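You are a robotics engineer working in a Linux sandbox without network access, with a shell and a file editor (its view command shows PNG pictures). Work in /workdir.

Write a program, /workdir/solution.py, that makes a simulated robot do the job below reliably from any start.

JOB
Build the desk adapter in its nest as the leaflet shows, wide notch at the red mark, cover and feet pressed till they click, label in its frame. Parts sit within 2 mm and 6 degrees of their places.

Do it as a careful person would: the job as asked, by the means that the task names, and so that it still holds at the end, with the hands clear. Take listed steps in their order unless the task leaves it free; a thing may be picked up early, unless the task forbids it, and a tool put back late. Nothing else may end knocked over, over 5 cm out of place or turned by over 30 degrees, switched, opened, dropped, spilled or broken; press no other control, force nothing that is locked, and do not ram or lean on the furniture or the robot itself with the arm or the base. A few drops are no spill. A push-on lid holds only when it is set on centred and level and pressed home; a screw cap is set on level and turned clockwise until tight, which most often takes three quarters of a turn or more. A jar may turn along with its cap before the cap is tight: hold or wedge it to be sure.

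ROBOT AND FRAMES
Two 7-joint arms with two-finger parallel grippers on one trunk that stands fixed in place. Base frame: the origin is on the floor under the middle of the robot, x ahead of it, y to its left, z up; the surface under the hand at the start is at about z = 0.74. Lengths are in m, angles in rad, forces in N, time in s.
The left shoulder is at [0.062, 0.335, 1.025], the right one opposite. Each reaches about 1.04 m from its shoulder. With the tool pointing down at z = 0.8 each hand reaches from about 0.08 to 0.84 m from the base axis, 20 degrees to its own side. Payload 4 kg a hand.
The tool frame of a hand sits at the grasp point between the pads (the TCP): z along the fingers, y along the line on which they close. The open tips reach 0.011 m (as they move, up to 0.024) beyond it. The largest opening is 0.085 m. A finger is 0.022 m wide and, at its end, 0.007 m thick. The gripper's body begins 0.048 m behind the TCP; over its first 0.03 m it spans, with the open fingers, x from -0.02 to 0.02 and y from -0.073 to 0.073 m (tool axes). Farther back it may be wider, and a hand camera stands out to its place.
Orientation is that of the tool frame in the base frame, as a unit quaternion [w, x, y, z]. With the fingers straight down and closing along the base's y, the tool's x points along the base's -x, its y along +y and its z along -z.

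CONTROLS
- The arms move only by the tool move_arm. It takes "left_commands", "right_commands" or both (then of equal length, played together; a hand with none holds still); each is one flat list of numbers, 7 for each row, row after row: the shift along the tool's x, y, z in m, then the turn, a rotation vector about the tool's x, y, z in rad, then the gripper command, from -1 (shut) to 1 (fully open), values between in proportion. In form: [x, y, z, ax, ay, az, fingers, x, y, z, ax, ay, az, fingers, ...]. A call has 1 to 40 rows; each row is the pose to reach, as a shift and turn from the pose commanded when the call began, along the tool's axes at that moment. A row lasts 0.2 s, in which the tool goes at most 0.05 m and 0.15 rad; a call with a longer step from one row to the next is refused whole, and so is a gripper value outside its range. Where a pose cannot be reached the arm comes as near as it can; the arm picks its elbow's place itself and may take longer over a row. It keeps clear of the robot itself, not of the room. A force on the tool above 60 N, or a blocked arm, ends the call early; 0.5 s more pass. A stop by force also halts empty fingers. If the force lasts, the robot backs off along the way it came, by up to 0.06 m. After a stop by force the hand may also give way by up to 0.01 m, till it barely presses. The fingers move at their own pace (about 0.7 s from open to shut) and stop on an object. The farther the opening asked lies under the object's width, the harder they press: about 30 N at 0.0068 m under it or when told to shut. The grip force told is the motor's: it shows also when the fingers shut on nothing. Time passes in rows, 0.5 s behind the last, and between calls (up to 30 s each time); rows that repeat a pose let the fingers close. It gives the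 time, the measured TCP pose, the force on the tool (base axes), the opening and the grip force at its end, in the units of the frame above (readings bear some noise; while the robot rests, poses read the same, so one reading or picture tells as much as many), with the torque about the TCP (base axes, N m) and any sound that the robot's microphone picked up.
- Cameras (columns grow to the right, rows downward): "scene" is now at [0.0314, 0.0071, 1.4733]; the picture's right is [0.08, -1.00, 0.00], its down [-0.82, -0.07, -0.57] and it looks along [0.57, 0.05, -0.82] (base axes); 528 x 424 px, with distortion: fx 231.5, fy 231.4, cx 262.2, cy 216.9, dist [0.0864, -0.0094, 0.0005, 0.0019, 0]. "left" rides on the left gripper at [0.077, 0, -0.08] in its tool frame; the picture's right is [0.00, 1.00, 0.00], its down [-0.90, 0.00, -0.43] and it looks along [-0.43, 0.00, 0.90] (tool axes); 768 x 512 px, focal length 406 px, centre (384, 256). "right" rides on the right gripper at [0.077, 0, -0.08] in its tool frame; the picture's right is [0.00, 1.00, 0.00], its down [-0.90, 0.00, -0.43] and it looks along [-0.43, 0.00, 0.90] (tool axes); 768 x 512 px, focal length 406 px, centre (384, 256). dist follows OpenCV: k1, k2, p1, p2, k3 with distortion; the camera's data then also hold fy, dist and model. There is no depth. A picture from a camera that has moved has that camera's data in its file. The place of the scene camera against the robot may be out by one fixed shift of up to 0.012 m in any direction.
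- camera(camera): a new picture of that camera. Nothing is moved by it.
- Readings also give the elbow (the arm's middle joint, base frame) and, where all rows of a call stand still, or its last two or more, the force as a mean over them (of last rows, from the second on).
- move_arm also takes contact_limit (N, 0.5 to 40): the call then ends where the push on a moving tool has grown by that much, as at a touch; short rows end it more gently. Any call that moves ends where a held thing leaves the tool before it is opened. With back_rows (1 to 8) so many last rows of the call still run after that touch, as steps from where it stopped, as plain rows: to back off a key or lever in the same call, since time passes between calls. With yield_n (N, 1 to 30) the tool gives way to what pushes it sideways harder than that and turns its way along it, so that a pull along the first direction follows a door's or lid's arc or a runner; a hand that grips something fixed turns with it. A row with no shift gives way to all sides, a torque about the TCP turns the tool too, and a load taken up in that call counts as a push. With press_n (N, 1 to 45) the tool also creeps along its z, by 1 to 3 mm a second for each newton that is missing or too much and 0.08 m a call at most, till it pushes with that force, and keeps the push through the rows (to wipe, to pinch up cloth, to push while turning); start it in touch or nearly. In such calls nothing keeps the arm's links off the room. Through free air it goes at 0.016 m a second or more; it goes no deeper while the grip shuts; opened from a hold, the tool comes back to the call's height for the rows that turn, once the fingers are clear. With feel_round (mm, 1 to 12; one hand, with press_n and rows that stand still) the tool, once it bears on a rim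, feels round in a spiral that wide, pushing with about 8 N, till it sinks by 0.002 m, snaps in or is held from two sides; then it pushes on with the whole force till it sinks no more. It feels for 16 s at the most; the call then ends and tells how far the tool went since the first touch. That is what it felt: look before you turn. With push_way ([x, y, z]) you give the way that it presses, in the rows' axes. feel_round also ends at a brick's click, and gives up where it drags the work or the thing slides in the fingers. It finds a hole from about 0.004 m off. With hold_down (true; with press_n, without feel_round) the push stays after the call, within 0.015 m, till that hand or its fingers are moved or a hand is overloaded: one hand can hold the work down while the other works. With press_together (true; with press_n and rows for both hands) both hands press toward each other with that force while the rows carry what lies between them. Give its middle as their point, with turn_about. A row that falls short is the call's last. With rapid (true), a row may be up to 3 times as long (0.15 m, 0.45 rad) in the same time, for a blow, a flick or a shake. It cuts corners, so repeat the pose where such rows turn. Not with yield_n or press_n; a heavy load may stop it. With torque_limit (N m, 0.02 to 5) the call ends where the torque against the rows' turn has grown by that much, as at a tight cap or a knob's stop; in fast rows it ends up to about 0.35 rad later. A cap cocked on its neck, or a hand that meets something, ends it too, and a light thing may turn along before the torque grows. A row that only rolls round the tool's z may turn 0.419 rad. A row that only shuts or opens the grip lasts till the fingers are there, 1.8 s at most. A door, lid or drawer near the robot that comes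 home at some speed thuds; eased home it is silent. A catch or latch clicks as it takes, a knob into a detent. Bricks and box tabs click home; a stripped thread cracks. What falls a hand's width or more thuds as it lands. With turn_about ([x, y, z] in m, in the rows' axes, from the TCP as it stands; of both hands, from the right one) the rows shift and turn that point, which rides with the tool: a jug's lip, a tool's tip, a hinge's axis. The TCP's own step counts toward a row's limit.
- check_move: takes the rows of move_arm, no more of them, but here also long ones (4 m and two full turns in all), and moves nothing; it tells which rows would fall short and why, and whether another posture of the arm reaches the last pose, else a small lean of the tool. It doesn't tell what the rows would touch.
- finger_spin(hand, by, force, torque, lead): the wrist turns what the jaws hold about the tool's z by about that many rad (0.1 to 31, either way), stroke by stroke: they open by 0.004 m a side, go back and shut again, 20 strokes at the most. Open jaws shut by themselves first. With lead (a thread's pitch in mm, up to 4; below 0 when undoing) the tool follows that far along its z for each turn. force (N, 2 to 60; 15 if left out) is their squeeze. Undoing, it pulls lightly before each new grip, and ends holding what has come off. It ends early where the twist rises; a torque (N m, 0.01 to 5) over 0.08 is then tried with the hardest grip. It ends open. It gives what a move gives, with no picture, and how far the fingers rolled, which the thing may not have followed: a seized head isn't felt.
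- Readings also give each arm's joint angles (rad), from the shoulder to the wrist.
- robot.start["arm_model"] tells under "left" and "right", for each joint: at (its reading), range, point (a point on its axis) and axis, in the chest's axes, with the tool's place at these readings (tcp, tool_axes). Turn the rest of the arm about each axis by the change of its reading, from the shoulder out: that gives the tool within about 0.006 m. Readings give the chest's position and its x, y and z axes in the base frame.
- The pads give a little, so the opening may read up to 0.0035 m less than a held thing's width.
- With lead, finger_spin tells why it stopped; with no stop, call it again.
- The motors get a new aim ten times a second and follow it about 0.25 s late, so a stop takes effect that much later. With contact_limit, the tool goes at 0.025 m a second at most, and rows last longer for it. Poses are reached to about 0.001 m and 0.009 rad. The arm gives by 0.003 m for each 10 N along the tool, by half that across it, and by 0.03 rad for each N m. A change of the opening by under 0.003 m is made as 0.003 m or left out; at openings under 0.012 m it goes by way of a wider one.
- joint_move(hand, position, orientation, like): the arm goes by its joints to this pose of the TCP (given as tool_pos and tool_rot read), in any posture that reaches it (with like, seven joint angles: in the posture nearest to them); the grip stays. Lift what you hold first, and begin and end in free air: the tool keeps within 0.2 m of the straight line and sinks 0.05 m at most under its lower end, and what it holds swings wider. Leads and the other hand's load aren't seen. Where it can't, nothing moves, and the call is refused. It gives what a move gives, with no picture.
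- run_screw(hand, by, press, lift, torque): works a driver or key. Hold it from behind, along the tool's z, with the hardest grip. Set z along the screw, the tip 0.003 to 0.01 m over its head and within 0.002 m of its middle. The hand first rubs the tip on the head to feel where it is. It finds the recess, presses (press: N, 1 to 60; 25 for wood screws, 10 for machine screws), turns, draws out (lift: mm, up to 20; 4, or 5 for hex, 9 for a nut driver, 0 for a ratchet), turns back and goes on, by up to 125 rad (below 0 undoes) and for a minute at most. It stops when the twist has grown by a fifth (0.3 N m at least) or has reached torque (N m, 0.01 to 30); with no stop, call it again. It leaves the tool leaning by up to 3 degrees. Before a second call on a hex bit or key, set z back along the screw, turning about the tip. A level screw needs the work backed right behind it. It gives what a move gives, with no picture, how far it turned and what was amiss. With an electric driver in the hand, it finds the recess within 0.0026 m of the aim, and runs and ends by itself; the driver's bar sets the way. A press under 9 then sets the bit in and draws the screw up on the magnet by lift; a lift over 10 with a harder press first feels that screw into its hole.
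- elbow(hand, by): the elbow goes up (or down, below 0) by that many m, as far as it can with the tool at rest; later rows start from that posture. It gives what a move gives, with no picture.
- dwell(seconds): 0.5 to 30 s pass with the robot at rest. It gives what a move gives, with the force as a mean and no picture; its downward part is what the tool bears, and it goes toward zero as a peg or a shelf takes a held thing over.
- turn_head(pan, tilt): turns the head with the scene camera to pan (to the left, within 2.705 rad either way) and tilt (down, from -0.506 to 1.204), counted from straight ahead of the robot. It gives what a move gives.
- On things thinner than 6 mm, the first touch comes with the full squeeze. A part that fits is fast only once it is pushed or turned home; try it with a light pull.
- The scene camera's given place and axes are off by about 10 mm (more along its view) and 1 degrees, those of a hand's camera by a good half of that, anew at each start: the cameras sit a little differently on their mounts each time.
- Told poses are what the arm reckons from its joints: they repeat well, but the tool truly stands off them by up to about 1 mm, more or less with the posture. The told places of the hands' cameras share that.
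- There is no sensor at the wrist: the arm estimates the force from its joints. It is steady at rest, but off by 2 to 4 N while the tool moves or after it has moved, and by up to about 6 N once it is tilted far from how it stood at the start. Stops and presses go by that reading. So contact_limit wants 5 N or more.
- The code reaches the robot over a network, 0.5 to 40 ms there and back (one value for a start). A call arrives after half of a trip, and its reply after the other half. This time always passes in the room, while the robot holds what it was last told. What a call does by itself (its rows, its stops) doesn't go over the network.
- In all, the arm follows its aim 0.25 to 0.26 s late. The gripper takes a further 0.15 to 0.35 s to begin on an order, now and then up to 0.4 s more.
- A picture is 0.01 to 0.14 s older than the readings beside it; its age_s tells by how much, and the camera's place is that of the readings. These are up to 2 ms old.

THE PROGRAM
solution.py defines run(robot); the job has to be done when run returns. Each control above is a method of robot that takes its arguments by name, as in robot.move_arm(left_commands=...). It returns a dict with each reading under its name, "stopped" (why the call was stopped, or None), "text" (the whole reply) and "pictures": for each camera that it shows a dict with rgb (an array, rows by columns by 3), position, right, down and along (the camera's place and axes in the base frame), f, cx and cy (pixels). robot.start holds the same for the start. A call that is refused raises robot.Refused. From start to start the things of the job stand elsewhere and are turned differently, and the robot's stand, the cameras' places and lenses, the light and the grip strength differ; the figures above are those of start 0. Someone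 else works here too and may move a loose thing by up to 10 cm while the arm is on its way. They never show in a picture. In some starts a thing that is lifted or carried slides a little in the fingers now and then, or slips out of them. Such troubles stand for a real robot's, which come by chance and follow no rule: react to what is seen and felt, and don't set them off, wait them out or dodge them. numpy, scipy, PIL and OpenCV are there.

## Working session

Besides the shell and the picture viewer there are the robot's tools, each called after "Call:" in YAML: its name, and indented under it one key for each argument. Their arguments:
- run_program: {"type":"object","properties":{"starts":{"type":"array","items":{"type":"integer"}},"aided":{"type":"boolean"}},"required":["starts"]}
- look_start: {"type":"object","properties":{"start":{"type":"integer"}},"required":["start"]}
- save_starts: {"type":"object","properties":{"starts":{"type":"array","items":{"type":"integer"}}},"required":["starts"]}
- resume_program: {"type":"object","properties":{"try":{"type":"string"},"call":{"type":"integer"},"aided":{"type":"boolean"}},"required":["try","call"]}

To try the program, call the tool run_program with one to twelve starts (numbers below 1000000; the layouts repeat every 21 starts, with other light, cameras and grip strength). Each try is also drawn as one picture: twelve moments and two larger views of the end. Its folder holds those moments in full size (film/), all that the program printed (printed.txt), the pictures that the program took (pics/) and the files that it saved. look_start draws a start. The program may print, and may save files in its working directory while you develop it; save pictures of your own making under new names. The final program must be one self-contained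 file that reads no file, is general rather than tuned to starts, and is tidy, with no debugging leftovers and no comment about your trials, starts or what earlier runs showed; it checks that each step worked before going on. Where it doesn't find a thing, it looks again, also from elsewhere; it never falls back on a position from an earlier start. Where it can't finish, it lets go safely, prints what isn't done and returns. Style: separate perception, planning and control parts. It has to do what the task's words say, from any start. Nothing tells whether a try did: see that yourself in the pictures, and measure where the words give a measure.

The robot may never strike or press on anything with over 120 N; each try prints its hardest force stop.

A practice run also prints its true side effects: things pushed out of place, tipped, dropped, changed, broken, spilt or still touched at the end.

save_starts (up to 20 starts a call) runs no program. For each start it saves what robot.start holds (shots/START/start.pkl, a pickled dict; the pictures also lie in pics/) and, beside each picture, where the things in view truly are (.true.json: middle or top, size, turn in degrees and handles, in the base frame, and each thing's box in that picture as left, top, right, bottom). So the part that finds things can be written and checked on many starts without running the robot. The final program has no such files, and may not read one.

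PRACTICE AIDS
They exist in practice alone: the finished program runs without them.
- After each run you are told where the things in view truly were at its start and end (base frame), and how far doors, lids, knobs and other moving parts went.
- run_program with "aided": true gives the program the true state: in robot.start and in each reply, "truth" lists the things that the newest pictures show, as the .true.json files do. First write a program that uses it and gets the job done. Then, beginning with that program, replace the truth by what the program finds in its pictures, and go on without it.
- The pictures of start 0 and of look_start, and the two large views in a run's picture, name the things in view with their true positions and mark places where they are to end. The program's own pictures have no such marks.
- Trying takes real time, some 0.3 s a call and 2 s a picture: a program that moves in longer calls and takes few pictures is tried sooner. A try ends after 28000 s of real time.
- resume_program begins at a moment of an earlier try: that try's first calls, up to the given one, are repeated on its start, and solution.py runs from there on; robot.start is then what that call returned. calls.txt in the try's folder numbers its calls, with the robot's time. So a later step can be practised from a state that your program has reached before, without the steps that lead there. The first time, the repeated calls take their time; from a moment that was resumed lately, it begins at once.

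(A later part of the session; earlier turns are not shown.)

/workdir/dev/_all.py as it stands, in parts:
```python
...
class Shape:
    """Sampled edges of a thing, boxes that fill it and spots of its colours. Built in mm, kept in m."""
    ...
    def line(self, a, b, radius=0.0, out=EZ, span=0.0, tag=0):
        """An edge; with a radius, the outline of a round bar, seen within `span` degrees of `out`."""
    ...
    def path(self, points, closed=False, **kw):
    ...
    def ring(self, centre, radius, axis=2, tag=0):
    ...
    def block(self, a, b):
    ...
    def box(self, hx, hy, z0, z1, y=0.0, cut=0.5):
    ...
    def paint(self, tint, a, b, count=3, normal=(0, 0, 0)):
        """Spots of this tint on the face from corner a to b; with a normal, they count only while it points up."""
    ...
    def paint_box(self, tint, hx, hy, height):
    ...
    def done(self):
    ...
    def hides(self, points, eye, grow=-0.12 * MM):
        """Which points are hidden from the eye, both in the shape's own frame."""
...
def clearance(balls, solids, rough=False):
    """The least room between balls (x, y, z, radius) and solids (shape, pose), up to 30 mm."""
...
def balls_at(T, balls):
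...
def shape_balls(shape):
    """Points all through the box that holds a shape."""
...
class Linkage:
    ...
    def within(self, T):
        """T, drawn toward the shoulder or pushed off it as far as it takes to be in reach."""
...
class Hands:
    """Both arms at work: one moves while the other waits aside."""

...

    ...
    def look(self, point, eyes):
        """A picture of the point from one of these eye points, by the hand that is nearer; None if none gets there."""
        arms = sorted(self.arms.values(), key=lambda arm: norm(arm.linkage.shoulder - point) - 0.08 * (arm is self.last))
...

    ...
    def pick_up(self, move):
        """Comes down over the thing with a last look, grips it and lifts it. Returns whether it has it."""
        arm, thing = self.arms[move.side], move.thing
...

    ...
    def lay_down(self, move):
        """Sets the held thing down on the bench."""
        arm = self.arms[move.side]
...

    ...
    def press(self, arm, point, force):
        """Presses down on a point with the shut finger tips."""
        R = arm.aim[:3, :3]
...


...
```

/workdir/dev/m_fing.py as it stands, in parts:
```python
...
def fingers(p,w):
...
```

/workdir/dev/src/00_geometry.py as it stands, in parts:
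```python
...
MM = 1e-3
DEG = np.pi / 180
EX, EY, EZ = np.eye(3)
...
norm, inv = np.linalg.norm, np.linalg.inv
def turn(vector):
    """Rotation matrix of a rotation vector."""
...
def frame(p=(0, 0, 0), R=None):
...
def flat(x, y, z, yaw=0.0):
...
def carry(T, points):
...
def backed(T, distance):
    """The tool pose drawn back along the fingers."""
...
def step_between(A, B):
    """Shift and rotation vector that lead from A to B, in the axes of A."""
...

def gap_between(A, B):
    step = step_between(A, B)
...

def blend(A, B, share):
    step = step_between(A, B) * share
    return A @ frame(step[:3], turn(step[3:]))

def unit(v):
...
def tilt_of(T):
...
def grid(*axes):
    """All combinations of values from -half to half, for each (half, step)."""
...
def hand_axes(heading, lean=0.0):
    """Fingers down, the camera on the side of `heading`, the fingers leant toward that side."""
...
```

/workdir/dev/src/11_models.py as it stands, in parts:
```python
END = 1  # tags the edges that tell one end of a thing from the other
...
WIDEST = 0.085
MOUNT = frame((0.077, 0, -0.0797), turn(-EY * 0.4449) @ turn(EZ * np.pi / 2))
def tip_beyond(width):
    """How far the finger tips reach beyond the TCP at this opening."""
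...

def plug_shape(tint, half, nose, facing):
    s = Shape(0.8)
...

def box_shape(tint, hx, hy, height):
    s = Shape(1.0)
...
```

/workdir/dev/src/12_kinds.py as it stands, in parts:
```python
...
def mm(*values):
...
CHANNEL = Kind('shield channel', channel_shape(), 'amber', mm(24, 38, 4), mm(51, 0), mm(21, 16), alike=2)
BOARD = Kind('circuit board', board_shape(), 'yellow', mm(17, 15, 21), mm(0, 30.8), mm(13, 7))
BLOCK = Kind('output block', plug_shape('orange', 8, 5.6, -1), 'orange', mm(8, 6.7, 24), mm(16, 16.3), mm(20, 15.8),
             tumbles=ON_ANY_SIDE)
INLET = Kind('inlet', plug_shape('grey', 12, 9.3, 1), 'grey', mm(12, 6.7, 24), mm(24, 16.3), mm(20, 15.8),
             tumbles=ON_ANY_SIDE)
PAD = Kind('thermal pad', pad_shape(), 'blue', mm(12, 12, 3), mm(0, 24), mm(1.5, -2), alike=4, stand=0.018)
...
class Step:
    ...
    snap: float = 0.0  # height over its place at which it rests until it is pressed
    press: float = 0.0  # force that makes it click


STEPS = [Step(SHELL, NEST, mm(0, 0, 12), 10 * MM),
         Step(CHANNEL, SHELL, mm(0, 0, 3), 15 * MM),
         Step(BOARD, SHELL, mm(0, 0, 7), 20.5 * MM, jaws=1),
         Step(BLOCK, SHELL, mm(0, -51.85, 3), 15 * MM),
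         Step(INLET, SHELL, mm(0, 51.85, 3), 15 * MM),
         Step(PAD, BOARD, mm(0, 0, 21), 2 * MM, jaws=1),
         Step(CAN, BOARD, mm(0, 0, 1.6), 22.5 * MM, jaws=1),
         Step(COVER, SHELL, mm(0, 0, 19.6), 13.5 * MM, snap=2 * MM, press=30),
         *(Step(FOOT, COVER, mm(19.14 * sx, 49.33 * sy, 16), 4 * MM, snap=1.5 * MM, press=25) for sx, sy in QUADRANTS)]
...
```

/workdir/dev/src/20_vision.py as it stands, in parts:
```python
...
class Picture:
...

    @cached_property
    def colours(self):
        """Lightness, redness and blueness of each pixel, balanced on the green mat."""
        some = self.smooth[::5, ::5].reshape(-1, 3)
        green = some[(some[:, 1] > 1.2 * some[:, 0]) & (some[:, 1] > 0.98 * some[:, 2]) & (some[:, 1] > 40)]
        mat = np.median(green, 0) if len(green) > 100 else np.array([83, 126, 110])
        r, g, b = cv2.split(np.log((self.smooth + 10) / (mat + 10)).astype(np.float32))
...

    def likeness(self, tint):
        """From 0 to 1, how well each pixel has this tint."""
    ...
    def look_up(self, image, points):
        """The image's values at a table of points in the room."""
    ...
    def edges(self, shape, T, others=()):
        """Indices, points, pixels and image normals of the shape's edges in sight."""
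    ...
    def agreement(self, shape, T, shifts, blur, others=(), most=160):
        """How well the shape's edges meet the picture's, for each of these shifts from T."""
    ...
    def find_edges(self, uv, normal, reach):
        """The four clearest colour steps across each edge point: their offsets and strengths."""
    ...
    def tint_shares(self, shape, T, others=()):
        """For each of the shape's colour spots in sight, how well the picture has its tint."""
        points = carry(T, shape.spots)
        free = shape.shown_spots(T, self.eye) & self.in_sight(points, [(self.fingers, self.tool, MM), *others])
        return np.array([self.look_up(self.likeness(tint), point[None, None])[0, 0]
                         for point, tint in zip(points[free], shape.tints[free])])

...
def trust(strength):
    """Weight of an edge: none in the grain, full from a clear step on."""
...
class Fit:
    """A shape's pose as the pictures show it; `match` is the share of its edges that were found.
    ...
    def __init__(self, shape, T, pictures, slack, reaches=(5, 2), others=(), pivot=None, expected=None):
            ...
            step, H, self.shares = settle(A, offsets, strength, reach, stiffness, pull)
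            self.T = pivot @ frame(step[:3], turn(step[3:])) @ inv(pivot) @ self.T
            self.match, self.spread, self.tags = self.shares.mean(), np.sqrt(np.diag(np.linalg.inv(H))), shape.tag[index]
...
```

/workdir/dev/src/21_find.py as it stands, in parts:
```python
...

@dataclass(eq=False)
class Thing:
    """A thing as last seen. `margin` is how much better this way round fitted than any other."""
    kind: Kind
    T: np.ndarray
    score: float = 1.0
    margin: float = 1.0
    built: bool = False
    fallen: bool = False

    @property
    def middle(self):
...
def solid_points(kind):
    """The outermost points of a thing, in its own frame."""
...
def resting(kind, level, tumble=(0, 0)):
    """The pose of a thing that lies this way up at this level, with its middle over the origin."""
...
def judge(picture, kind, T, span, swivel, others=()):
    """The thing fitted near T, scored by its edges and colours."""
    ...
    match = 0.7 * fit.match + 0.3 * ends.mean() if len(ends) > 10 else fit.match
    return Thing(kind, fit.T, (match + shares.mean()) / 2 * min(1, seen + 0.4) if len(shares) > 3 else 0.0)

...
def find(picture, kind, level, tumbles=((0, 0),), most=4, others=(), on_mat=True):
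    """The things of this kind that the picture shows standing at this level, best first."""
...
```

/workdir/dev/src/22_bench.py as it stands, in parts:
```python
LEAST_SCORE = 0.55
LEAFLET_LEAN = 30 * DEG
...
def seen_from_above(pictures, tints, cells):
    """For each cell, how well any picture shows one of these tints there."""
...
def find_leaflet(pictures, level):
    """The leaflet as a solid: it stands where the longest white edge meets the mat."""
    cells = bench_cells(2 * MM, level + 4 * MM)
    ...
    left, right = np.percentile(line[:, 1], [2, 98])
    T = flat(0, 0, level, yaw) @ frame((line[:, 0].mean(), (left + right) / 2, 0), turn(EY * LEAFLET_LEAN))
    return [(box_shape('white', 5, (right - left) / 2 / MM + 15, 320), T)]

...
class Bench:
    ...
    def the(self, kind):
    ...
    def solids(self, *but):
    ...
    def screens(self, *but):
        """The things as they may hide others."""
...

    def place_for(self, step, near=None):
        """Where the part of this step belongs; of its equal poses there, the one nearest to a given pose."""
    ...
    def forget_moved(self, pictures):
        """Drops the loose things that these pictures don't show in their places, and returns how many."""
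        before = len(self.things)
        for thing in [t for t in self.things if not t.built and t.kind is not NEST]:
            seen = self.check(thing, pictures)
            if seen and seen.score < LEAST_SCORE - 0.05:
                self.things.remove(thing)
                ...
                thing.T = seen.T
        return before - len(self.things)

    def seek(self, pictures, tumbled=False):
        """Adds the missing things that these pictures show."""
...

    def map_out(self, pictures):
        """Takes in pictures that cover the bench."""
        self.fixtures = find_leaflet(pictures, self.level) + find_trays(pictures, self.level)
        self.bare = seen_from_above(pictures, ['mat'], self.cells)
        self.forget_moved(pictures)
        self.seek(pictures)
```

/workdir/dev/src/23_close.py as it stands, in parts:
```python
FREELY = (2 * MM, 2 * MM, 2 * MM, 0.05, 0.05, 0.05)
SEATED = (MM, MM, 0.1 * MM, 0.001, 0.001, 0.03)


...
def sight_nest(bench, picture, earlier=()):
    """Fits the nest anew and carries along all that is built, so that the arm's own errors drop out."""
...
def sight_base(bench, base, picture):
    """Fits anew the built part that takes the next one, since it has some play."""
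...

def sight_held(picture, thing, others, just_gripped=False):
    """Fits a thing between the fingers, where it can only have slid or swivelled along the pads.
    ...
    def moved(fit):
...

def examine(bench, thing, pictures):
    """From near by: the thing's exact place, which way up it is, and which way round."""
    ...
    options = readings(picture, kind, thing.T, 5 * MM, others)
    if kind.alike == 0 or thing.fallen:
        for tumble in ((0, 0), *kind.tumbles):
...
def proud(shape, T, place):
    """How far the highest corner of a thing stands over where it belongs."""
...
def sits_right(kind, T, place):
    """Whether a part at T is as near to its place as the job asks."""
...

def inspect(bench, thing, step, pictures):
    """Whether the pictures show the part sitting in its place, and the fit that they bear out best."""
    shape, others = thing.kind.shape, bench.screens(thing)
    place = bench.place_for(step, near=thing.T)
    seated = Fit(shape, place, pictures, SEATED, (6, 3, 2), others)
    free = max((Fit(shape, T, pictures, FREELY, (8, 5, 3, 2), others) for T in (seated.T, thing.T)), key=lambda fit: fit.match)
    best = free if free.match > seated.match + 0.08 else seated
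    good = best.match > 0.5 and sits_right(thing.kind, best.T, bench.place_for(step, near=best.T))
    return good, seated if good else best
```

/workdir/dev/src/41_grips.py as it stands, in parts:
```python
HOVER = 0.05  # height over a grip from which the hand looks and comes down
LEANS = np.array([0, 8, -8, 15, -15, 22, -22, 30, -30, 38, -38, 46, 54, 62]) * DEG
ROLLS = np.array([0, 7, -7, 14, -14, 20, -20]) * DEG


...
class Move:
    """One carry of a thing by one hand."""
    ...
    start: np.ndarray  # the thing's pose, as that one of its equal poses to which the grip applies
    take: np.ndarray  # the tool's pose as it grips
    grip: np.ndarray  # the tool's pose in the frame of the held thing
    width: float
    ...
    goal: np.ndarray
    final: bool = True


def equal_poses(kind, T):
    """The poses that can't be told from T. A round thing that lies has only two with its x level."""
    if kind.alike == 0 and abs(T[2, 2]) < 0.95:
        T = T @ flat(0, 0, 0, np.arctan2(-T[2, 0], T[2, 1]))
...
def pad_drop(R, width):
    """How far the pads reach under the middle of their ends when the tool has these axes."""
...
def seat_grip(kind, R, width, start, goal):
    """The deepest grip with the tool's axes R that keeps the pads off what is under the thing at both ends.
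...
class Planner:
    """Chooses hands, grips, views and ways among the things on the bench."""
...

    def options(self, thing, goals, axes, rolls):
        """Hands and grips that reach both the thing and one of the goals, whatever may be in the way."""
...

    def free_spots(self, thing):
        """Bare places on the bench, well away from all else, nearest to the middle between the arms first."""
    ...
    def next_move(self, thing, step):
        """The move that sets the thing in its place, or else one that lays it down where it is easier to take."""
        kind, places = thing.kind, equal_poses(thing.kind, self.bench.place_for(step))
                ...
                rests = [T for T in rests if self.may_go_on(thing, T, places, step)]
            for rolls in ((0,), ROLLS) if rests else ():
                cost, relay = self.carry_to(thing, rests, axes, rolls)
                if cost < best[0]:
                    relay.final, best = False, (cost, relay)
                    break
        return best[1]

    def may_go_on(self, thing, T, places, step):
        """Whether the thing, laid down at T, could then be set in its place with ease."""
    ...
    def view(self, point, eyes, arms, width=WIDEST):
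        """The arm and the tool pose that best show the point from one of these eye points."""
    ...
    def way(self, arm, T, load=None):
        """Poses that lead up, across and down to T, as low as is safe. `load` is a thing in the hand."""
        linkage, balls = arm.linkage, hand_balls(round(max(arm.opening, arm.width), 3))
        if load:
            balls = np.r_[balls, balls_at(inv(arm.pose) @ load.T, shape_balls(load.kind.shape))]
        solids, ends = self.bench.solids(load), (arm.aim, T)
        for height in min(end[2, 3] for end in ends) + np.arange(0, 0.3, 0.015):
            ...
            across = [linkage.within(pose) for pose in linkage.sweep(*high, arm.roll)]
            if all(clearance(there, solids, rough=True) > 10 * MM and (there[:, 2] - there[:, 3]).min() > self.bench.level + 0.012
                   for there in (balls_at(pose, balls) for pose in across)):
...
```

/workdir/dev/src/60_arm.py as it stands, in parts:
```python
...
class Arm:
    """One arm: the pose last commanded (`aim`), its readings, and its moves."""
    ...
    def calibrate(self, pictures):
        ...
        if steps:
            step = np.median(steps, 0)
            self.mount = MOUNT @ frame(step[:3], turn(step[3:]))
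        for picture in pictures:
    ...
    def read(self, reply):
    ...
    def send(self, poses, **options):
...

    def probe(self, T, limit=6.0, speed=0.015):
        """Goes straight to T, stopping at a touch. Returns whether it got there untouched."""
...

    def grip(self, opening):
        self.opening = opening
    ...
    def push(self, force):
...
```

View /workdir/dev/v.png

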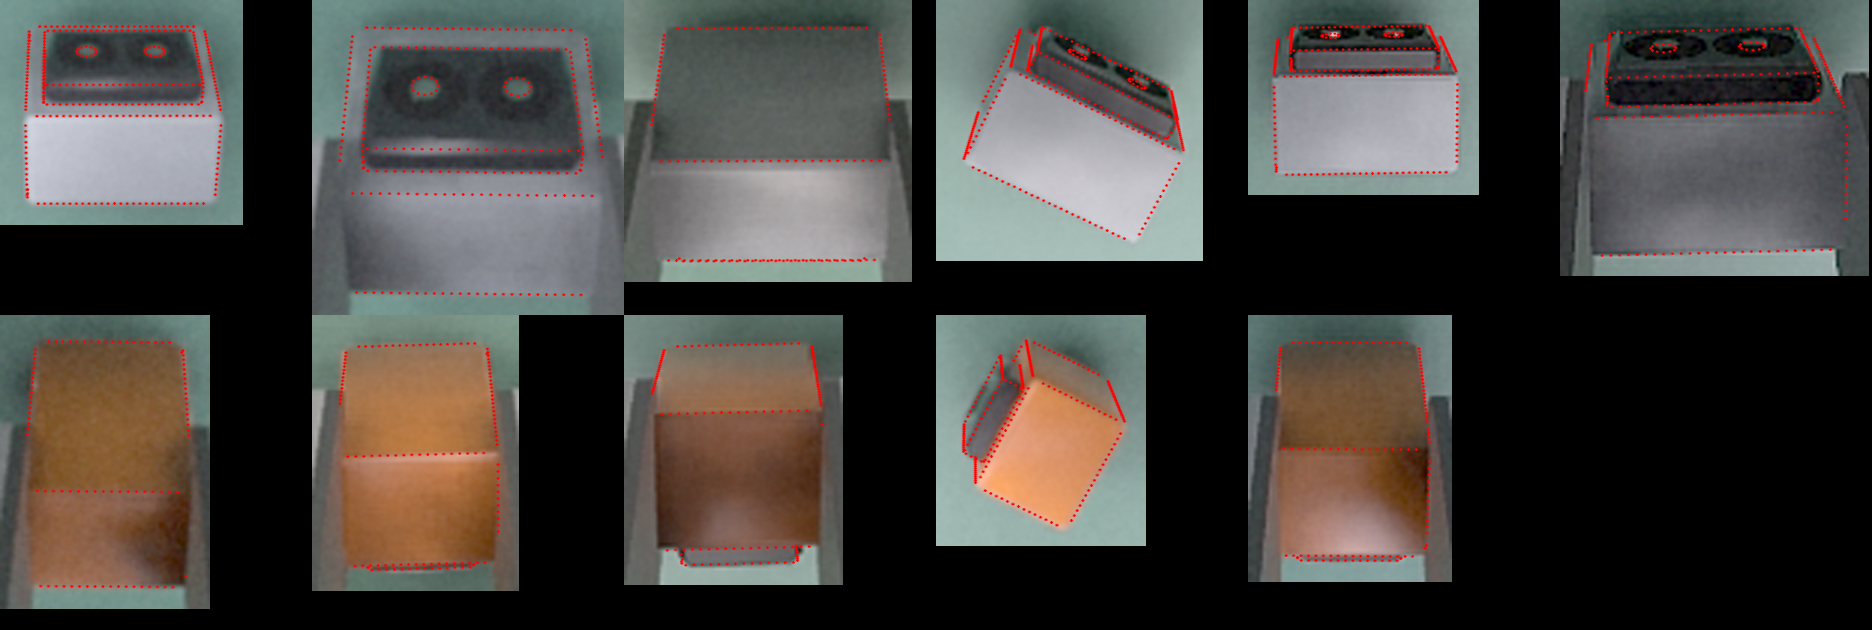

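```bash
cd /workdir/dev
python - <<'EOF'
def sub(f,a,b):
    s=open('src/'+f).read(); assert a in s,(f,a); open('src/'+f,'w').write(s.replace(a,b,1))
def between(f,a,b,new):
    s=open('src/'+f).read(); i=s.index(a); j=s.index(b,i) if b else len(s); open('src/'+f,'w').write(s[:i]+new+s[j:])
between('11_models.py','def plug_shape','def box_shape','''def plug_shape(tint, half, nose, facing, pins=()):
    s = Shape(0.8)
    s.box(half, 6.66, 0.4, 23.2, cut=1.0)
    s.block((1 - half, -5.6, 0), (half - 1, 5.6, 24))
    s.paint_box(tint, half, 6.7, 24)
    back, front = facing * 6.66, facing * 9.55
    s.paint('black', (-nose, front, 7), (nose, front, 20), 2)
    s.paint('black', (-nose, facing * 8.3, 20.2), (nose, facing * 8.3, 20.2), 6)
    s.block((-nose, 0, 7), (nose, front, 20.2))
    s.path([(-nose, front, 7), (-nose, front, 20.2), (nose, front, 20.2), (nose, front, 7)], True, tag=END)
    s.line((-nose, back, 20.2), (nose, back, 20.2), tag=END)
    for x in (-nose, nose):
        s.path([(x, back, 7), (x, back, 20.2), (x, front, 20.2)], tag=END)
    for x in pins:
        s.ring((x, front, 12.5), 1.24, axis=1, tag=END)
    return s.done()


''')
sub('11_models.py',"s.block((1 - half, -5.6, 0), (half - 1, 5.6, 24))","s.block((1.5 - half, -5.1, 0), (half - 1.5, 5.1, 24))")
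f='12_kinds.py'
sub(f,"plug_shape('grey', 12, 9.3, 1), 'grey', mm(12, 6.7, 24), mm(24, 16.3), mm(20, 15.8),\n             tumbles","plug_shape('grey', 11.92, 9.74, 1, (-4.36, 4.36)), 'grey', mm(12, 6.7, 24), mm(24, 16.3),\n             mm(20, 15.8), tumbles")
sub(f,"mm(0, 30.8), mm(13, 7)","mm(34.2, 30.8), mm(13, 7)")
sub(f,"    press: float = 0.0  # force that makes it click\n","    press: float = 0.0  # force that makes it click\n    wall: tuple = (0, 0, 0)  # a small shift toward the wall along which it is slid down\n    guided: bool = True  # whether it goes down only where it belongs\n")
sub(f,"mm(0, -51.85, 3), 15 * MM)","mm(0, -51.85, 3), 15 * MM, wall=mm(0, -0.9, 0))")
sub(f,"mm(0, 51.85, 3), 15 * MM)","mm(0, 51.85, 3), 15 * MM, wall=mm(0, 0.9, 0))")
sub(f,"2 * MM, jaws=1)","2 * MM, jaws=1, guided=False)")
sub(f,"mm(0, 0, 19.6), 13.5 * MM, snap=2 * MM, press=30","mm(0, 0, 18), 15 * MM, snap=3 * MM, press=30")
# vision: glare
f='20_vision.py'
sub(f,'''        """For each of the shape's colour spots in sight, how well the picture has its tint."""''','''        """For each of the shape's colour spots in sight, how well the picture has its tint. Glare counts half."""''')
sub(f,'''        return np.array([self.look_up(self.likeness(tint), point[None, None])[0, 0]
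                         for point, tint in zip(points[free], shape.tints[free])])''','''        return np.array([max(self.look_up(image, point[None, None])[0, 0] for image in (self.likeness(tint), self.glare))
                         for point, tint in zip(points[free], shape.tints[free])])''')
sub(f,"    def likeness(self, tint):",'''    @cached_property
    def glare(self):
        light, red, _ = self.colours
        return np.float32((light > 0.3) & (red > -0.1)) * 0.5

    def likeness(self, tint):''')
f='21_find.py'
sub(f,"    return Thing(kind, fit.T, (match + shares.mean()) / 2 * min(1, seen + 0.4) if len(shares) > 3 else 0.0)","    return Thing(kind, fit.T, max((match + shares.mean()) / 2, match - 0.2) * min(1, seen + 0.4) if len(shares) > 3 else 0.0)")
f='22_bench.py'
sub(f,'''    T = flat(0, 0, level, yaw) @ frame((line[:, 0].mean(), (left + right) / 2, 0), turn(EY * LEAFLET_LEAN))
    return [(box_shape('white', 5, (right - left) / 2 / MM + 15, 320), T)]''','''    T, half = flat(0, 0, level, yaw) @ frame((line[:, 0].mean(), (left + right) / 2, 0)), (right - left) / 2 / MM + 15
    return [(box_shape('white', 5, half, 320), T @ frame(R=turn(EY * LEAFLET_LEAN))),
            (box_shape('white', 100, half, 12), T @ frame(EX * 0.1))]''')
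sub(f,'''    """The leaflet as a solid:''','''    """The leaflet as solids:''')
sub(f,"    def place_for(",'''    def clearest(self, eyes, thing):
        """Of these eye points, those from which the least of the thing is hidden."""
        points = carry(thing.T, thing.kind.shape.corners)
        hidden = [np.any([shape.hides(carry(inv(T), points), carry(inv(T), eye)) for shape, T in self.solids(thing)], 0).sum()
                  for eye in eyes]
        return [eye for eye, count in zip(eyes, hidden) if count <= min(hidden) + 1]

    def place_for(''')
sub(f,'''        """Drops the loose things that these pictures don't show in their places, and returns how many."""
        before = len(self.things)
''','''        """Drops the loose things that these pictures don't show in their places."""
''')
sub(f,"seen.score < LEAST_SCORE - 0.05:","seen.score < LEAST_SCORE - 0.12:")
sub(f,"        return before - len(self.things)\n","")
sub(f,'''    def map_out(''','''    def update(self, pictures):
        self.forget_moved(pictures)
        self.seek(pictures)

    def map_out(''')
sub(f,"        self.bare = seen_from_above(pictures, ['mat'], self.cells)\n        self.forget_moved(pictures)\n        self.seek(pictures)","        self.bare = seen_from_above(pictures, ['mat'], self.cells)\n        self.update(pictures)")
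between('23_close.py','def sight_held','def examine','''class Load:
    """A thing between the fingers: its pose in the tool frame, and where its edges lie in the picture.

    One picture tells little along its line of sight, so the pose stands until those edges have moved.
    """

    def __init__(self, thing, width, pose, picture, others):
        self.thing, self.width, self.pose = thing, width, pose
        self.take(self.fit(picture, others, picture.tool @ pose, 1.5 * MM, 0.3 * MM, 0.004), picture, others)

    def fit(self, picture, others, T, across, along, swivel):
        """A fit that lets the thing slide and swivel along the pads; only a thin one can also be canted."""
        kind, expected = self.thing.kind, picture.tool @ self.pose
        cant = 0.05 if kind.face[2] < 5 * MM else 0.002
        pivot = frame(carry(expected, EZ * kind.hold[0]), picture.tool[:3, :3])
        return Fit(kind.shape, T, [picture], (across, 0.2 * MM, along, cant, swivel, 0.002), (6, 3, 2), others, pivot, expected)

    def take(self, fit, picture, others):
        self.pose, self.match, self.thing.T = inv(picture.tool) @ fit.T, fit.match, fit.T
        _, _, uv, normal = picture.edges(self.thing.kind.shape, fit.T, others)
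        offsets, strength = picture.find_edges(uv, normal, 1.5)
        clear = (abs(normal[:, 1]) > 0.7) & (trust(strength[:, 0]) > 0.3)
        self.marks = (uv + offsets[:, :1] * normal)[clear], normal[clear]

    def marks_kept(self, picture):
        offsets, strength = picture.find_edges(*self.marks, 2)
        return ((trust(strength) > 0.1) & (abs(offsets) < 0.9)).any(1).mean() if len(offsets) else 0.0

    def sight(self, picture, others):
        """Follows the thing if it has slid."""
        if self.marks_kept(picture) > 0.45:
            return
        kind, axes, before = self.thing.kind, picture.tool[:3, :3], picture.tool @ self.pose
        pivot = frame(carry(before, EZ * kind.hold[0]), axes)
        shifts = grid((0.012, 0.001), (0, 1), (0.014, 0.002))
        fits = [self.fit(picture, others, before, 0.2 * MM, MM, 0.008)]
        for angle in grid((0.6, 0.1))[:, 0]:
            guess = pivot @ frame(R=turn(EY * angle)) @ inv(pivot) @ before
            scores = picture.agreement(kind.shape, guess, shifts @ axes.T, 2.0, others) - norm(shifts * [20, 0, 6], axis=1)
            fits.append(self.fit(picture, others, frame(axes @ shifts[scores.argmax()]) @ guess, 0.7 * MM, 4 * MM, 0.06))
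        best = max(fits, key=lambda fit: fit.match - gap_between(before, fit.T) @ np.array([6, 0.5]) + 0.05 * (fit is fits[0]))
        if best.match > 0.45:
            self.take(best, picture, others)

    def rests_at(self, picture, height):
        """Takes in that the thing is known to rest at this height, which fixes it along the line of sight."""
        T = picture.tool @ self.pose
        ray = T[:3, 3] - picture.eye
        self.thing.T = frame(ray * np.clip(height - T[2, 3], -2 * MM, 2 * MM) / ray[2]) @ T
        self.pose = inv(picture.tool) @ self.thing.T


''')
between('23_close.py','def inspect',None,'''def inspect(bench, thing, step, pictures):
    """Whether the pictures show the part sitting in its place, and the fit that they bear out best."""
    shape, others = thing.kind.shape, bench.screens(thing)
    place = bench.place_for(step, near=thing.T)
    seated = Fit(shape, place, pictures, (MM, MM, 0.1 * MM + step.snap / 4, 0.001, 0.001, 0.03), (6, 3, 2), others)
    free = max((Fit(shape, T, pictures, FREELY, (8, 5, 3, 2), others) for T in (seated.T, thing.T)), key=lambda fit: fit.match)
    best = free if free.match > seated.match + 0.12 / len(pictures) else seated
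    shares = np.concatenate([picture.tint_shares(shape, best.T, others) for picture in pictures])
    shown = len(shares) > 3 and best.match > 0.5 and best.match + shares.mean() > 1.1
    return shown and sits_right(thing.kind, best.T, bench.place_for(step, near=best.T)), best


def search_near(bench, kind, point, pictures):
    """A thing that fell near this point and may lie on others, in any pose; None if the pictures don't show it."""
    others, things = bench.screens(), []
    for level in bench.level + np.arange(0.01, 0.06, 0.01):
        for rough in find(pictures[0], kind, level, ((0, 0), *kind.tumbles), 1, on_mat=False):
            if norm((rough.middle - point)[:2]) < 0.1:
                fit = Fit(kind.shape, rough.T, pictures, [5 * MM] * 3 + [0.2] * 3, (12, 8, 5, 3, 2), others, frame(rough.middle))
                shares = [picture.tint_shares(kind.shape, fit.T, others) for picture in pictures]
                things.append(Thing(kind, fit.T, (fit.match + min(s.mean() if len(s) else 0 for s in shares)) / 2, fallen=True))
    best = max(things, key=lambda thing: thing.score, default=None)
    return best if best and best.score > LEAST_SCORE + 0.05 else None
''')
sub('23_close.py',"SEATED = (MM, MM, 0.1 * MM, 0.001, 0.001, 0.03)\n","")
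sub('23_close.py',"    if kind.alike == 0 or thing.fallen:","    if (kind.alike == 0 or thing.fallen) and bench.carries(thing):")
sub('22_bench.py',"    def clearest(",'''    def carries(self, thing):
        """Whether the thing lies on the bench itself."""
        return carry(thing.T, solid_points(thing.kind))[:, 2].min() < self.level + 4 * MM

    def clearest(''')
# planner
f='41_grips.py'
sub(f,"ROLLS = np.array([0, 7, -7, 14, -14, 20, -20]) * DEG\n","")
sub(f,"def equal_poses(",'''@dataclass(eq=False)
class Rake:
    """A pull that brings a thing nearer: the tool's poses at its beginning and at its end."""
    side: str
    thing: Thing
    begin: np.ndarray
    end: np.ndarray
    opening: float = 0.025


def equal_poses(''')
between(f,"    def options(","    def free_spots(",'''    def options(self, thing, goals, axes):
        """Hands and grips that reach both the thing and one of the goals, whatever may be in the way."""
        kind, starts = thing.kind, equal_poses(thing.kind, thing.T)
        whole = LEANS if tilt_of(thing.T) + tilt_of(goals[0]) < 0.3 else np.arange(-180, 180, 10) * DEG
        for side, axis, back, lean in itertools.product(self.linkages, axes, (0, np.pi)[:1 + (kind.alike == 1)], whole):
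            R = hand_axes(np.pi / 2 * (1 - axis) + back, lean)
            rough = frame(EZ * kind.hold[0] - 0.018 * R[:, 2], R)
            ends = [(self.effort(side, P @ rough), P) for P in goals if (P @ rough)[2, 2] < -0.4]
            ends = sorted((end for end in ends if end[0] < np.inf), key=lambda end: end[0])
            for T in starts if ends else ():
                cost = self.effort(side, T @ rough)
                if cost < np.inf:
                    yield cost + ends[0][0], side, axis, R, T, ends

    def carry_to(self, thing, goals, axes):
        """The best move of the thing to one of the goals, and its cost; None if there is none."""
        kind, best = thing.kind, (np.inf, None)
        options = sorted(self.options(thing, goals, axes), key=lambda option: option[0])
        for shallower, (cost, side, axis, R, T, ends) in itertools.product((0, 1.3 * MM, 2.6 * MM), options):
            cost += shallower / MM
            if cost >= best[0]:
                continue
            width = kind.widths[axis]
            grip, merit, drop = seat_grip(kind, R, width, T, ends[0][1])
            grip = backed(grip, shallower)
            if merit == -np.inf:
                continue
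            room, opening = max((min(self.room(T @ grip, opening, thing), 4 * MM) + opening / 4, opening)
                                for opening in (width + 0.016, width + 0.011, width + 0.006))
            room = min(room - opening / 4, self.room(T @ grip, width, thing))
            if room < 0.5 * MM:
                continue
            cost += (4 * MM - room) / (2 * MM) + 2 * (room < 1.2 * MM) + (width + 0.016 - opening) / 0.01
            cost += max(0, 3 * MM - merit) / (3 * MM)
            for effort, P in ((effort, raised(P, drop)) for effort, P in ends):
                if cost + effort - ends[0][0] < best[0] and self.room(P @ grip, width + 0.005, thing) > 0.8 * MM:
                    best = cost + effort - ends[0][0], Move(side, thing, T, grip, width, opening, P)
        return best

    def rake(self, thing):
        """A way to hook the fingers in or behind a thing and to draw it nearer; None if there is none."""
        side, linkage = min(self.linkages.items(), key=lambda item: norm(item[1].shoulder - thing.middle))
        bearing = np.arctan2(*(thing.middle - linkage.shoulder)[1::-1])
        body = balls_at(thing.T, shape_balls(thing.kind.shape))
        for length, aside in itertools.product((0.09, 0.06, 0.035), np.array([0, 15, -15, 30, -30]) * DEG):
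            out = turn(EZ * (bearing + aside)) @ EX
            if min(clearance(body - [*out * s, 0], self.bench.solids(thing)) for s in np.linspace(0, length, 6)) < 4 * MM:
                continue
            for beyond, lean in itertools.product(np.arange(0, 0.1, 0.005), np.array([22, 30, 38, 46]) * DEG):
                R = hand_axes(bearing + aside, lean)
                tip = np.r_[(thing.middle + beyond * out)[:2], self.bench.level + 6 * MM + pad_drop(R, Rake.opening)]
                begin = frame(tip - (tip_beyond(Rake.opening) + MM) * R[:, 2], R)
                end = frame(-out * length) @ begin
                if self.effort(side, begin) < 2.2 and self.room(end, Rake.opening, thing) > 3 * MM and \\
                        min(self.room(raised(begin, height), Rake.opening) for height in (0, 0.01, 0.02)) > 2 * MM:
                    return Rake(side, thing, begin, end)
        return None

''')
sub(f,"    take: np.ndarray  # the tool's pose as it grips\n","")
sub(f,"    final: bool = True\n",'''    final: bool = True

    @property
    def take(self):
        return self.start @ self.grip
''')
sub(f,'''            for rolls in ((0,), ROLLS) if rests else ():
                cost, relay = self.carry_to(thing, rests, axes, rolls)
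                if cost < best[0]:
                    relay.final, best = False, (cost, relay)
                    break
        return best[1]''','''            cost, relay = self.carry_to(thing, rests, axes) if rests else (np.inf, None)
            if cost < best[0]:
                relay.final, best = False, (cost, relay)
        return best[1] or (self.rake(thing) if self.bench.carries(thing) else None)''')
sub(f,"or else one that lays it down where it is easier to take.","or else one that makes it easier to take.")
sub(f,"> self.bench.level + 0.012","> self.bench.level + 0.028")
sub(f,"    def free_spots(",'''    def can_reach(self, side, T, width, thing):
        """Whether the hand that holds this thing can go to T."""
        return self.effort(side, T) < np.inf and self.room(T, width, thing) > -0.5 * MM

    def free_spots(''')
sub(f,"    def may_go_on(",'''    def put_aside(self, side, load):
        """Where the held thing can be stood on the bench as it is now held; None if nowhere."""
        thing = load.thing
        rests = [flat(*spot[:2], height, k * np.pi / 4) @ resting(thing.kind, self.bench.level)
                 for height in (0, 3 * MM, 6 * MM) for spot in self.free_spots(thing) for k in range(8)]
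        rests = [T for T in rests if self.can_reach(side, T @ inv(load.pose), load.width, thing)]
        return min(rests, key=lambda T: self.effort(side, T @ inv(load.pose)) + 300 * T[2, 3], default=None)

    def may_go_on(''')
sub(f,"balls = np.r_[balls, balls_at(inv(arm.pose) @ load.T, shape_balls(load.kind.shape))]\n        solids, ends = self.bench.solids(load), (arm.aim, T)","balls = np.r_[balls, balls_at(load.pose, shape_balls(load.thing.kind.shape))]\n        solids, ends = self.bench.solids(load and load.thing), (arm.aim, T)")
sub(f," `load` is a thing in the hand.","")
f='60_arm.py'
between(f,"    def probe(","    def grip(",'''    def probe(self, way, limit=6.0, speed=0.015):
        """Goes slowly through these poses, stopping at a touch. Returns whether it got to the last untouched."""
        rows = []
        for A, B in zip([self.aim, *way], way):
            distance, angle = gap_between(A, B)
            count = int(np.clip(np.ceil(max(distance / (0.2 * speed), angle / 0.03)), 1, 40 // len(way)))
            rows += [blend(A, B, (k + 1) / count) for k in range(count)]
        return self.send(rows, contact_limit=limit)

    @property
    def lag(self):
        """How far the tool stands off the pose commanded, as a step in its own axes."""
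        return step_between(self.pose, self.aim)

''')
sub('00_geometry.py',"def gap_between(",'''def stepped(A, step):
    return A @ frame(step[:3], turn(step[3:]))


def gap_between(''')
sub('00_geometry.py',"    step = step_between(A, B) * share\n    return A @ frame(step[:3], turn(step[3:]))","    return stepped(A, step_between(A, B) * share)")
sub('60_arm.py',"            step = np.median(steps, 0)\n            self.mount = MOUNT @ frame(step[:3], turn(step[3:]))","            self.mount = stepped(MOUNT, np.median(steps, 0))")
sub('20_vision.py',"self.T = pivot @ frame(step[:3], turn(step[3:])) @ inv(pivot) @ self.T","self.T = stepped(pivot, step) @ inv(pivot) @ self.T")
EOF
cat > src/61_hands.py <<'EOF'
SQUEEZE = 7 * MM  # how far under a thing's width the jaws are told to close


class Slipped(Exception):
    """The held thing has left the fingers."""


def top_of(thing):
    return carry(thing.T, thing.kind.shape.corners)[:, 2].max()


class Hands:
    """Both arms at work: one moves while the other waits aside."""

    def __init__(self, robot, bench):
        self.arms = {side: Arm(robot, side) for side in ('left', 'right')}
        self.bench, self.planner = bench, Planner(bench, {side: arm.linkage for side, arm in self.arms.items()})
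        self.last = self.arms['left']

    def travel(self, arm, T):
        """Goes to T over all that is known to stand in the way, and higher if it meets something else."""
        for _ in range(3):
            if arm.follow(self.planner.way(arm, T, arm.load)):
                return True
            arm.follow([arm.linkage.within(raised(arm.aim, 0.03))], speed=0.08)
        return False

    def park(self, arm):
        shoulder = arm.linkage.shoulder
        T = frame(shoulder + [0.32, 0.12 * np.sign(shoulder[1]), -0.03], hand_axes(0))
        if gap_between(arm.aim, T)[0] > 0.02:
            self.travel(arm, T)

    def go(self, arm, T):
        for other in self.arms.values():
            if other is not arm:
                self.park(other)
        self.last = arm
        return self.travel(arm, T)

    def look(self, point, eyes):
        """A picture of the point from one of these eye points, by the hand that is nearer; None if none gets there."""
        arms = sorted(self.arms.values(), key=lambda arm: norm(arm.linkage.shoulder - point) - 0.08 * (arm is self.last))
        arm, T = self.planner.view(point, eyes, arms)
        if arm is None:
            return None
        arm.opening = WIDEST
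        self.go(arm, T)
        return arm.picture()

    def rise(self, arm, height=HOVER, speed=0.08):
        arm.follow([arm.linkage.within(raised(arm.aim, height))], speed=speed)

    def let_go(self, arm):
        arm.load = None
        arm.grip(min(WIDEST, arm.width + 6 * MM))
        self.rise(arm)

    def come_down(self, arm, T, over):
        """Goes down to T, feeling its way from this height over it. Returns whether it got there untouched."""
        arm.follow([raised(T, over)], speed=0.08)
        if not arm.probe([stepped(T, arm.lag)], 7, 0.025):
            return False
        if gap_between(arm.pose, T)[0] > MM:
            arm.follow([stepped(T, arm.lag)])
        return True

    def pick_up(self, move):
        """Comes down over the thing with a last look, grips it and lifts it. Returns whether it has it."""
        arm, thing, bench = self.arms[move.side], move.thing, self.bench
        arm.opening = move.opening
        self.go(arm, arm.linkage.within(raised(move.take, HOVER)))
        picture = arm.picture()
        bench.update([picture])
        seen = judge(picture, thing.kind, move.start, 5 * MM, 0.1 if thing.kind.alike else 0, bench.screens(thing))
        if thing not in bench.things or seen.score < LEAST_SCORE - 0.1 or gap_between(seen.T, move.start)[0] > 6 * MM:
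            return False
        thing.T = move.start = seen.T
        if self.planner.room(move.take, move.opening, thing) < -MM:
            return False
        if not self.come_down(arm, move.take, max(0.01, top_of(thing) + 0.03 - move.take[2, 3])):
            self.rise(arm)
            return False
        arm.grip(move.width - SQUEEZE)
        if not arm.holds(move.width):
            self.let_go(arm)
            return False
        picture = arm.picture()
        pose = frame(step_between(arm.pose, move.take)[:3] * [1, 0, 1]) @ inv(move.grip)
        arm.load = Load(thing, move.width, pose, picture, bench.screens(thing))
        self.rise(arm, 0.015, 0.05)
        return True

    def rake(self, rake):
        arm = self.arms[rake.side]
        arm.opening = rake.opening
        self.go(arm, arm.linkage.within(raised(rake.begin, HOVER)))
        if self.come_down(arm, rake.begin, 0.03):
            arm.probe([rake.end], 10, 0.025)
            pulled = (arm.pose - rake.begin)[:3, 3] * [1, 1, 0]
            arm.follow([frame(-unit(pulled) * 6 * MM) @ arm.aim], speed=0.05)
            rake.thing.T = frame(pulled - unit(pulled) * 8 * MM) @ rake.thing.T
        self.rise(arm)

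    def sight_load(self, arm):
        picture = arm.picture()
        arm.load.sight(picture, self.bench.screens(arm.load.thing))
        return picture

    def lay_down(self, arm, goal):
        """Sets the held thing down on the bench."""
        self.go(arm, raised(goal @ inv(arm.load.pose), 0.03))
        self.sight_load(arm)
        T = goal @ inv(arm.load.pose)
        arm.follow([raised(T, 8 * MM)], speed=0.05)
        arm.probe([raised(stepped(T, arm.lag), -MM)], 5)
        self.let_go(arm)

    def put_aside(self, arm):
        """Gets rid of the held thing: on a bare spot of the bench if it can, else gently where it is."""
        goal = self.planner.put_aside(arm.side, arm.load)
        if goal is not None:
            self.lay_down(arm, goal)
        else:
            arm.probe([raised(arm.aim, -0.12)], 5, 0.025)
            self.let_go(arm)

    def sight_both(self, arm, step):
        """Sees the held thing and the nest in one picture. Returns it, and the thing's place."""
        picture = self.sight_load(arm)
        if sight_nest(self.bench, picture):
            sight_base(self.bench, self.bench.the(step.base), picture)
        return picture, self.bench.place_for(step, near=arm.load.thing.T)

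    def line_up(self, arm, step):
        """Steers the held thing by sight till it is over its place. Returns the tool's aim for the place itself.

        Returns None if the thing has slid so far in the fingers that they would find no room.
        """
        lags = []
        for height in (7 * MM, None):
            place = self.sight_both(arm, step)[1]
            T = place @ inv(arm.load.pose)
            if not self.planner.can_reach(arm.side, raised(T, MM), arm.load.width, arm.load.thing):
                return None
            lags.append(arm.lag)
            aim = stepped(T, np.mean(lags, 0))
            if height:
                arm.follow([raised(aim, step.entry + height)], speed=0.03)
        return aim

    def lower_in(self, arm, step, aim):
        """Lowers the held thing; where it catches, lifts it a little and tries beside. Returns whether it is down."""
        load, wall = arm.load, self.bench.the(step.base).T[:3, :3] @ step.wall
        course = [(step.entry + 2 * MM, -wall), (step.entry - MM, -wall), (step.entry / 2, wall), (-2 * MM, 0 * wall)]
        height, ahead = np.inf, unit(aim[:3, 0] * [1, 1, 0])
        for dither in np.array([0, 0.6, -1.2, 1.8, -2.4, 0]) * MM:
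            arm.probe([frame(shift + EZ * z) @ aim for z, shift in course if z < height], 7, 0.01)
            picture, place = self.sight_both(arm, step)
            height = proud(step.kind.shape, load.thing.T, place)
            down = arm.clicked or height < step.snap + 2.2 * MM
            if down and not step.guided:
                load.rests_at(picture, place[2, 3])
            sideways = np.array([np.interp(-height, [-z for z, _ in course], column) for column in np.transpose([s for _, s in course])])
            miss = ((load.thing.T - place)[:3, 3] - sideways) * [1, 1, 0]
            if down and (step.guided or norm(miss) < 0.7 * MM):
                return True
            aim = frame(ahead * dither * step.guided - miss) @ aim
            arm.follow([raised(arm.aim, 3 * MM), frame(sideways + EZ * (height + 4 * MM)) @ aim], speed=0.03)
            height += 3 * MM
        arm.probe([raised(aim, -2 * MM)], 7, 0.01)
        if step.guided:
            arm.feel_in(2.5, 12)
        place = self.sight_both(arm, step)[1]
        return arm.clicked or proud(step.kind.shape, load.thing.T, place) < step.snap + 2.2 * MM

    def set_in(self, arm, step, goal):
        """Sets the held thing in its place and lets go. Returns False, still holding it, if it won't go down."""
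        self.go(arm, raised(goal @ inv(arm.load.pose), step.entry + 0.015))
        arm.clicked = False
        aim = self.line_up(arm, step)
        if aim is None or not self.lower_in(arm, step, aim):
            self.rise(arm, step.entry + 0.01, 0.03)
            return False
        if step.press:
            arm.push(step.press)
        self.let_go(arm)
        return True

    def press(self, arm, point, force):
        """Presses down on a point with the shut finger tips."""
        R = arm.aim[:3, :3]
        corner = 5.8 * MM * np.clip(-R[2, 0] / 0.05, -1, 1) * R[:, 0] + (tip_beyond(0) + MM - 5.1 * MM) * R[:, 2] - 5.1 * MM * EZ
        T = frame(point - corner, R)
        arm.grip(0.0)
        arm.follow([raised(T, 0.02), raised(T, 7 * MM)], speed=0.08)
        arm.probe([raised(stepped(T, arm.lag), -6 * MM)], 6, 0.01)
        arm.push(force)
        self.rise(arm)
EOF
```

```text
(no output)
```

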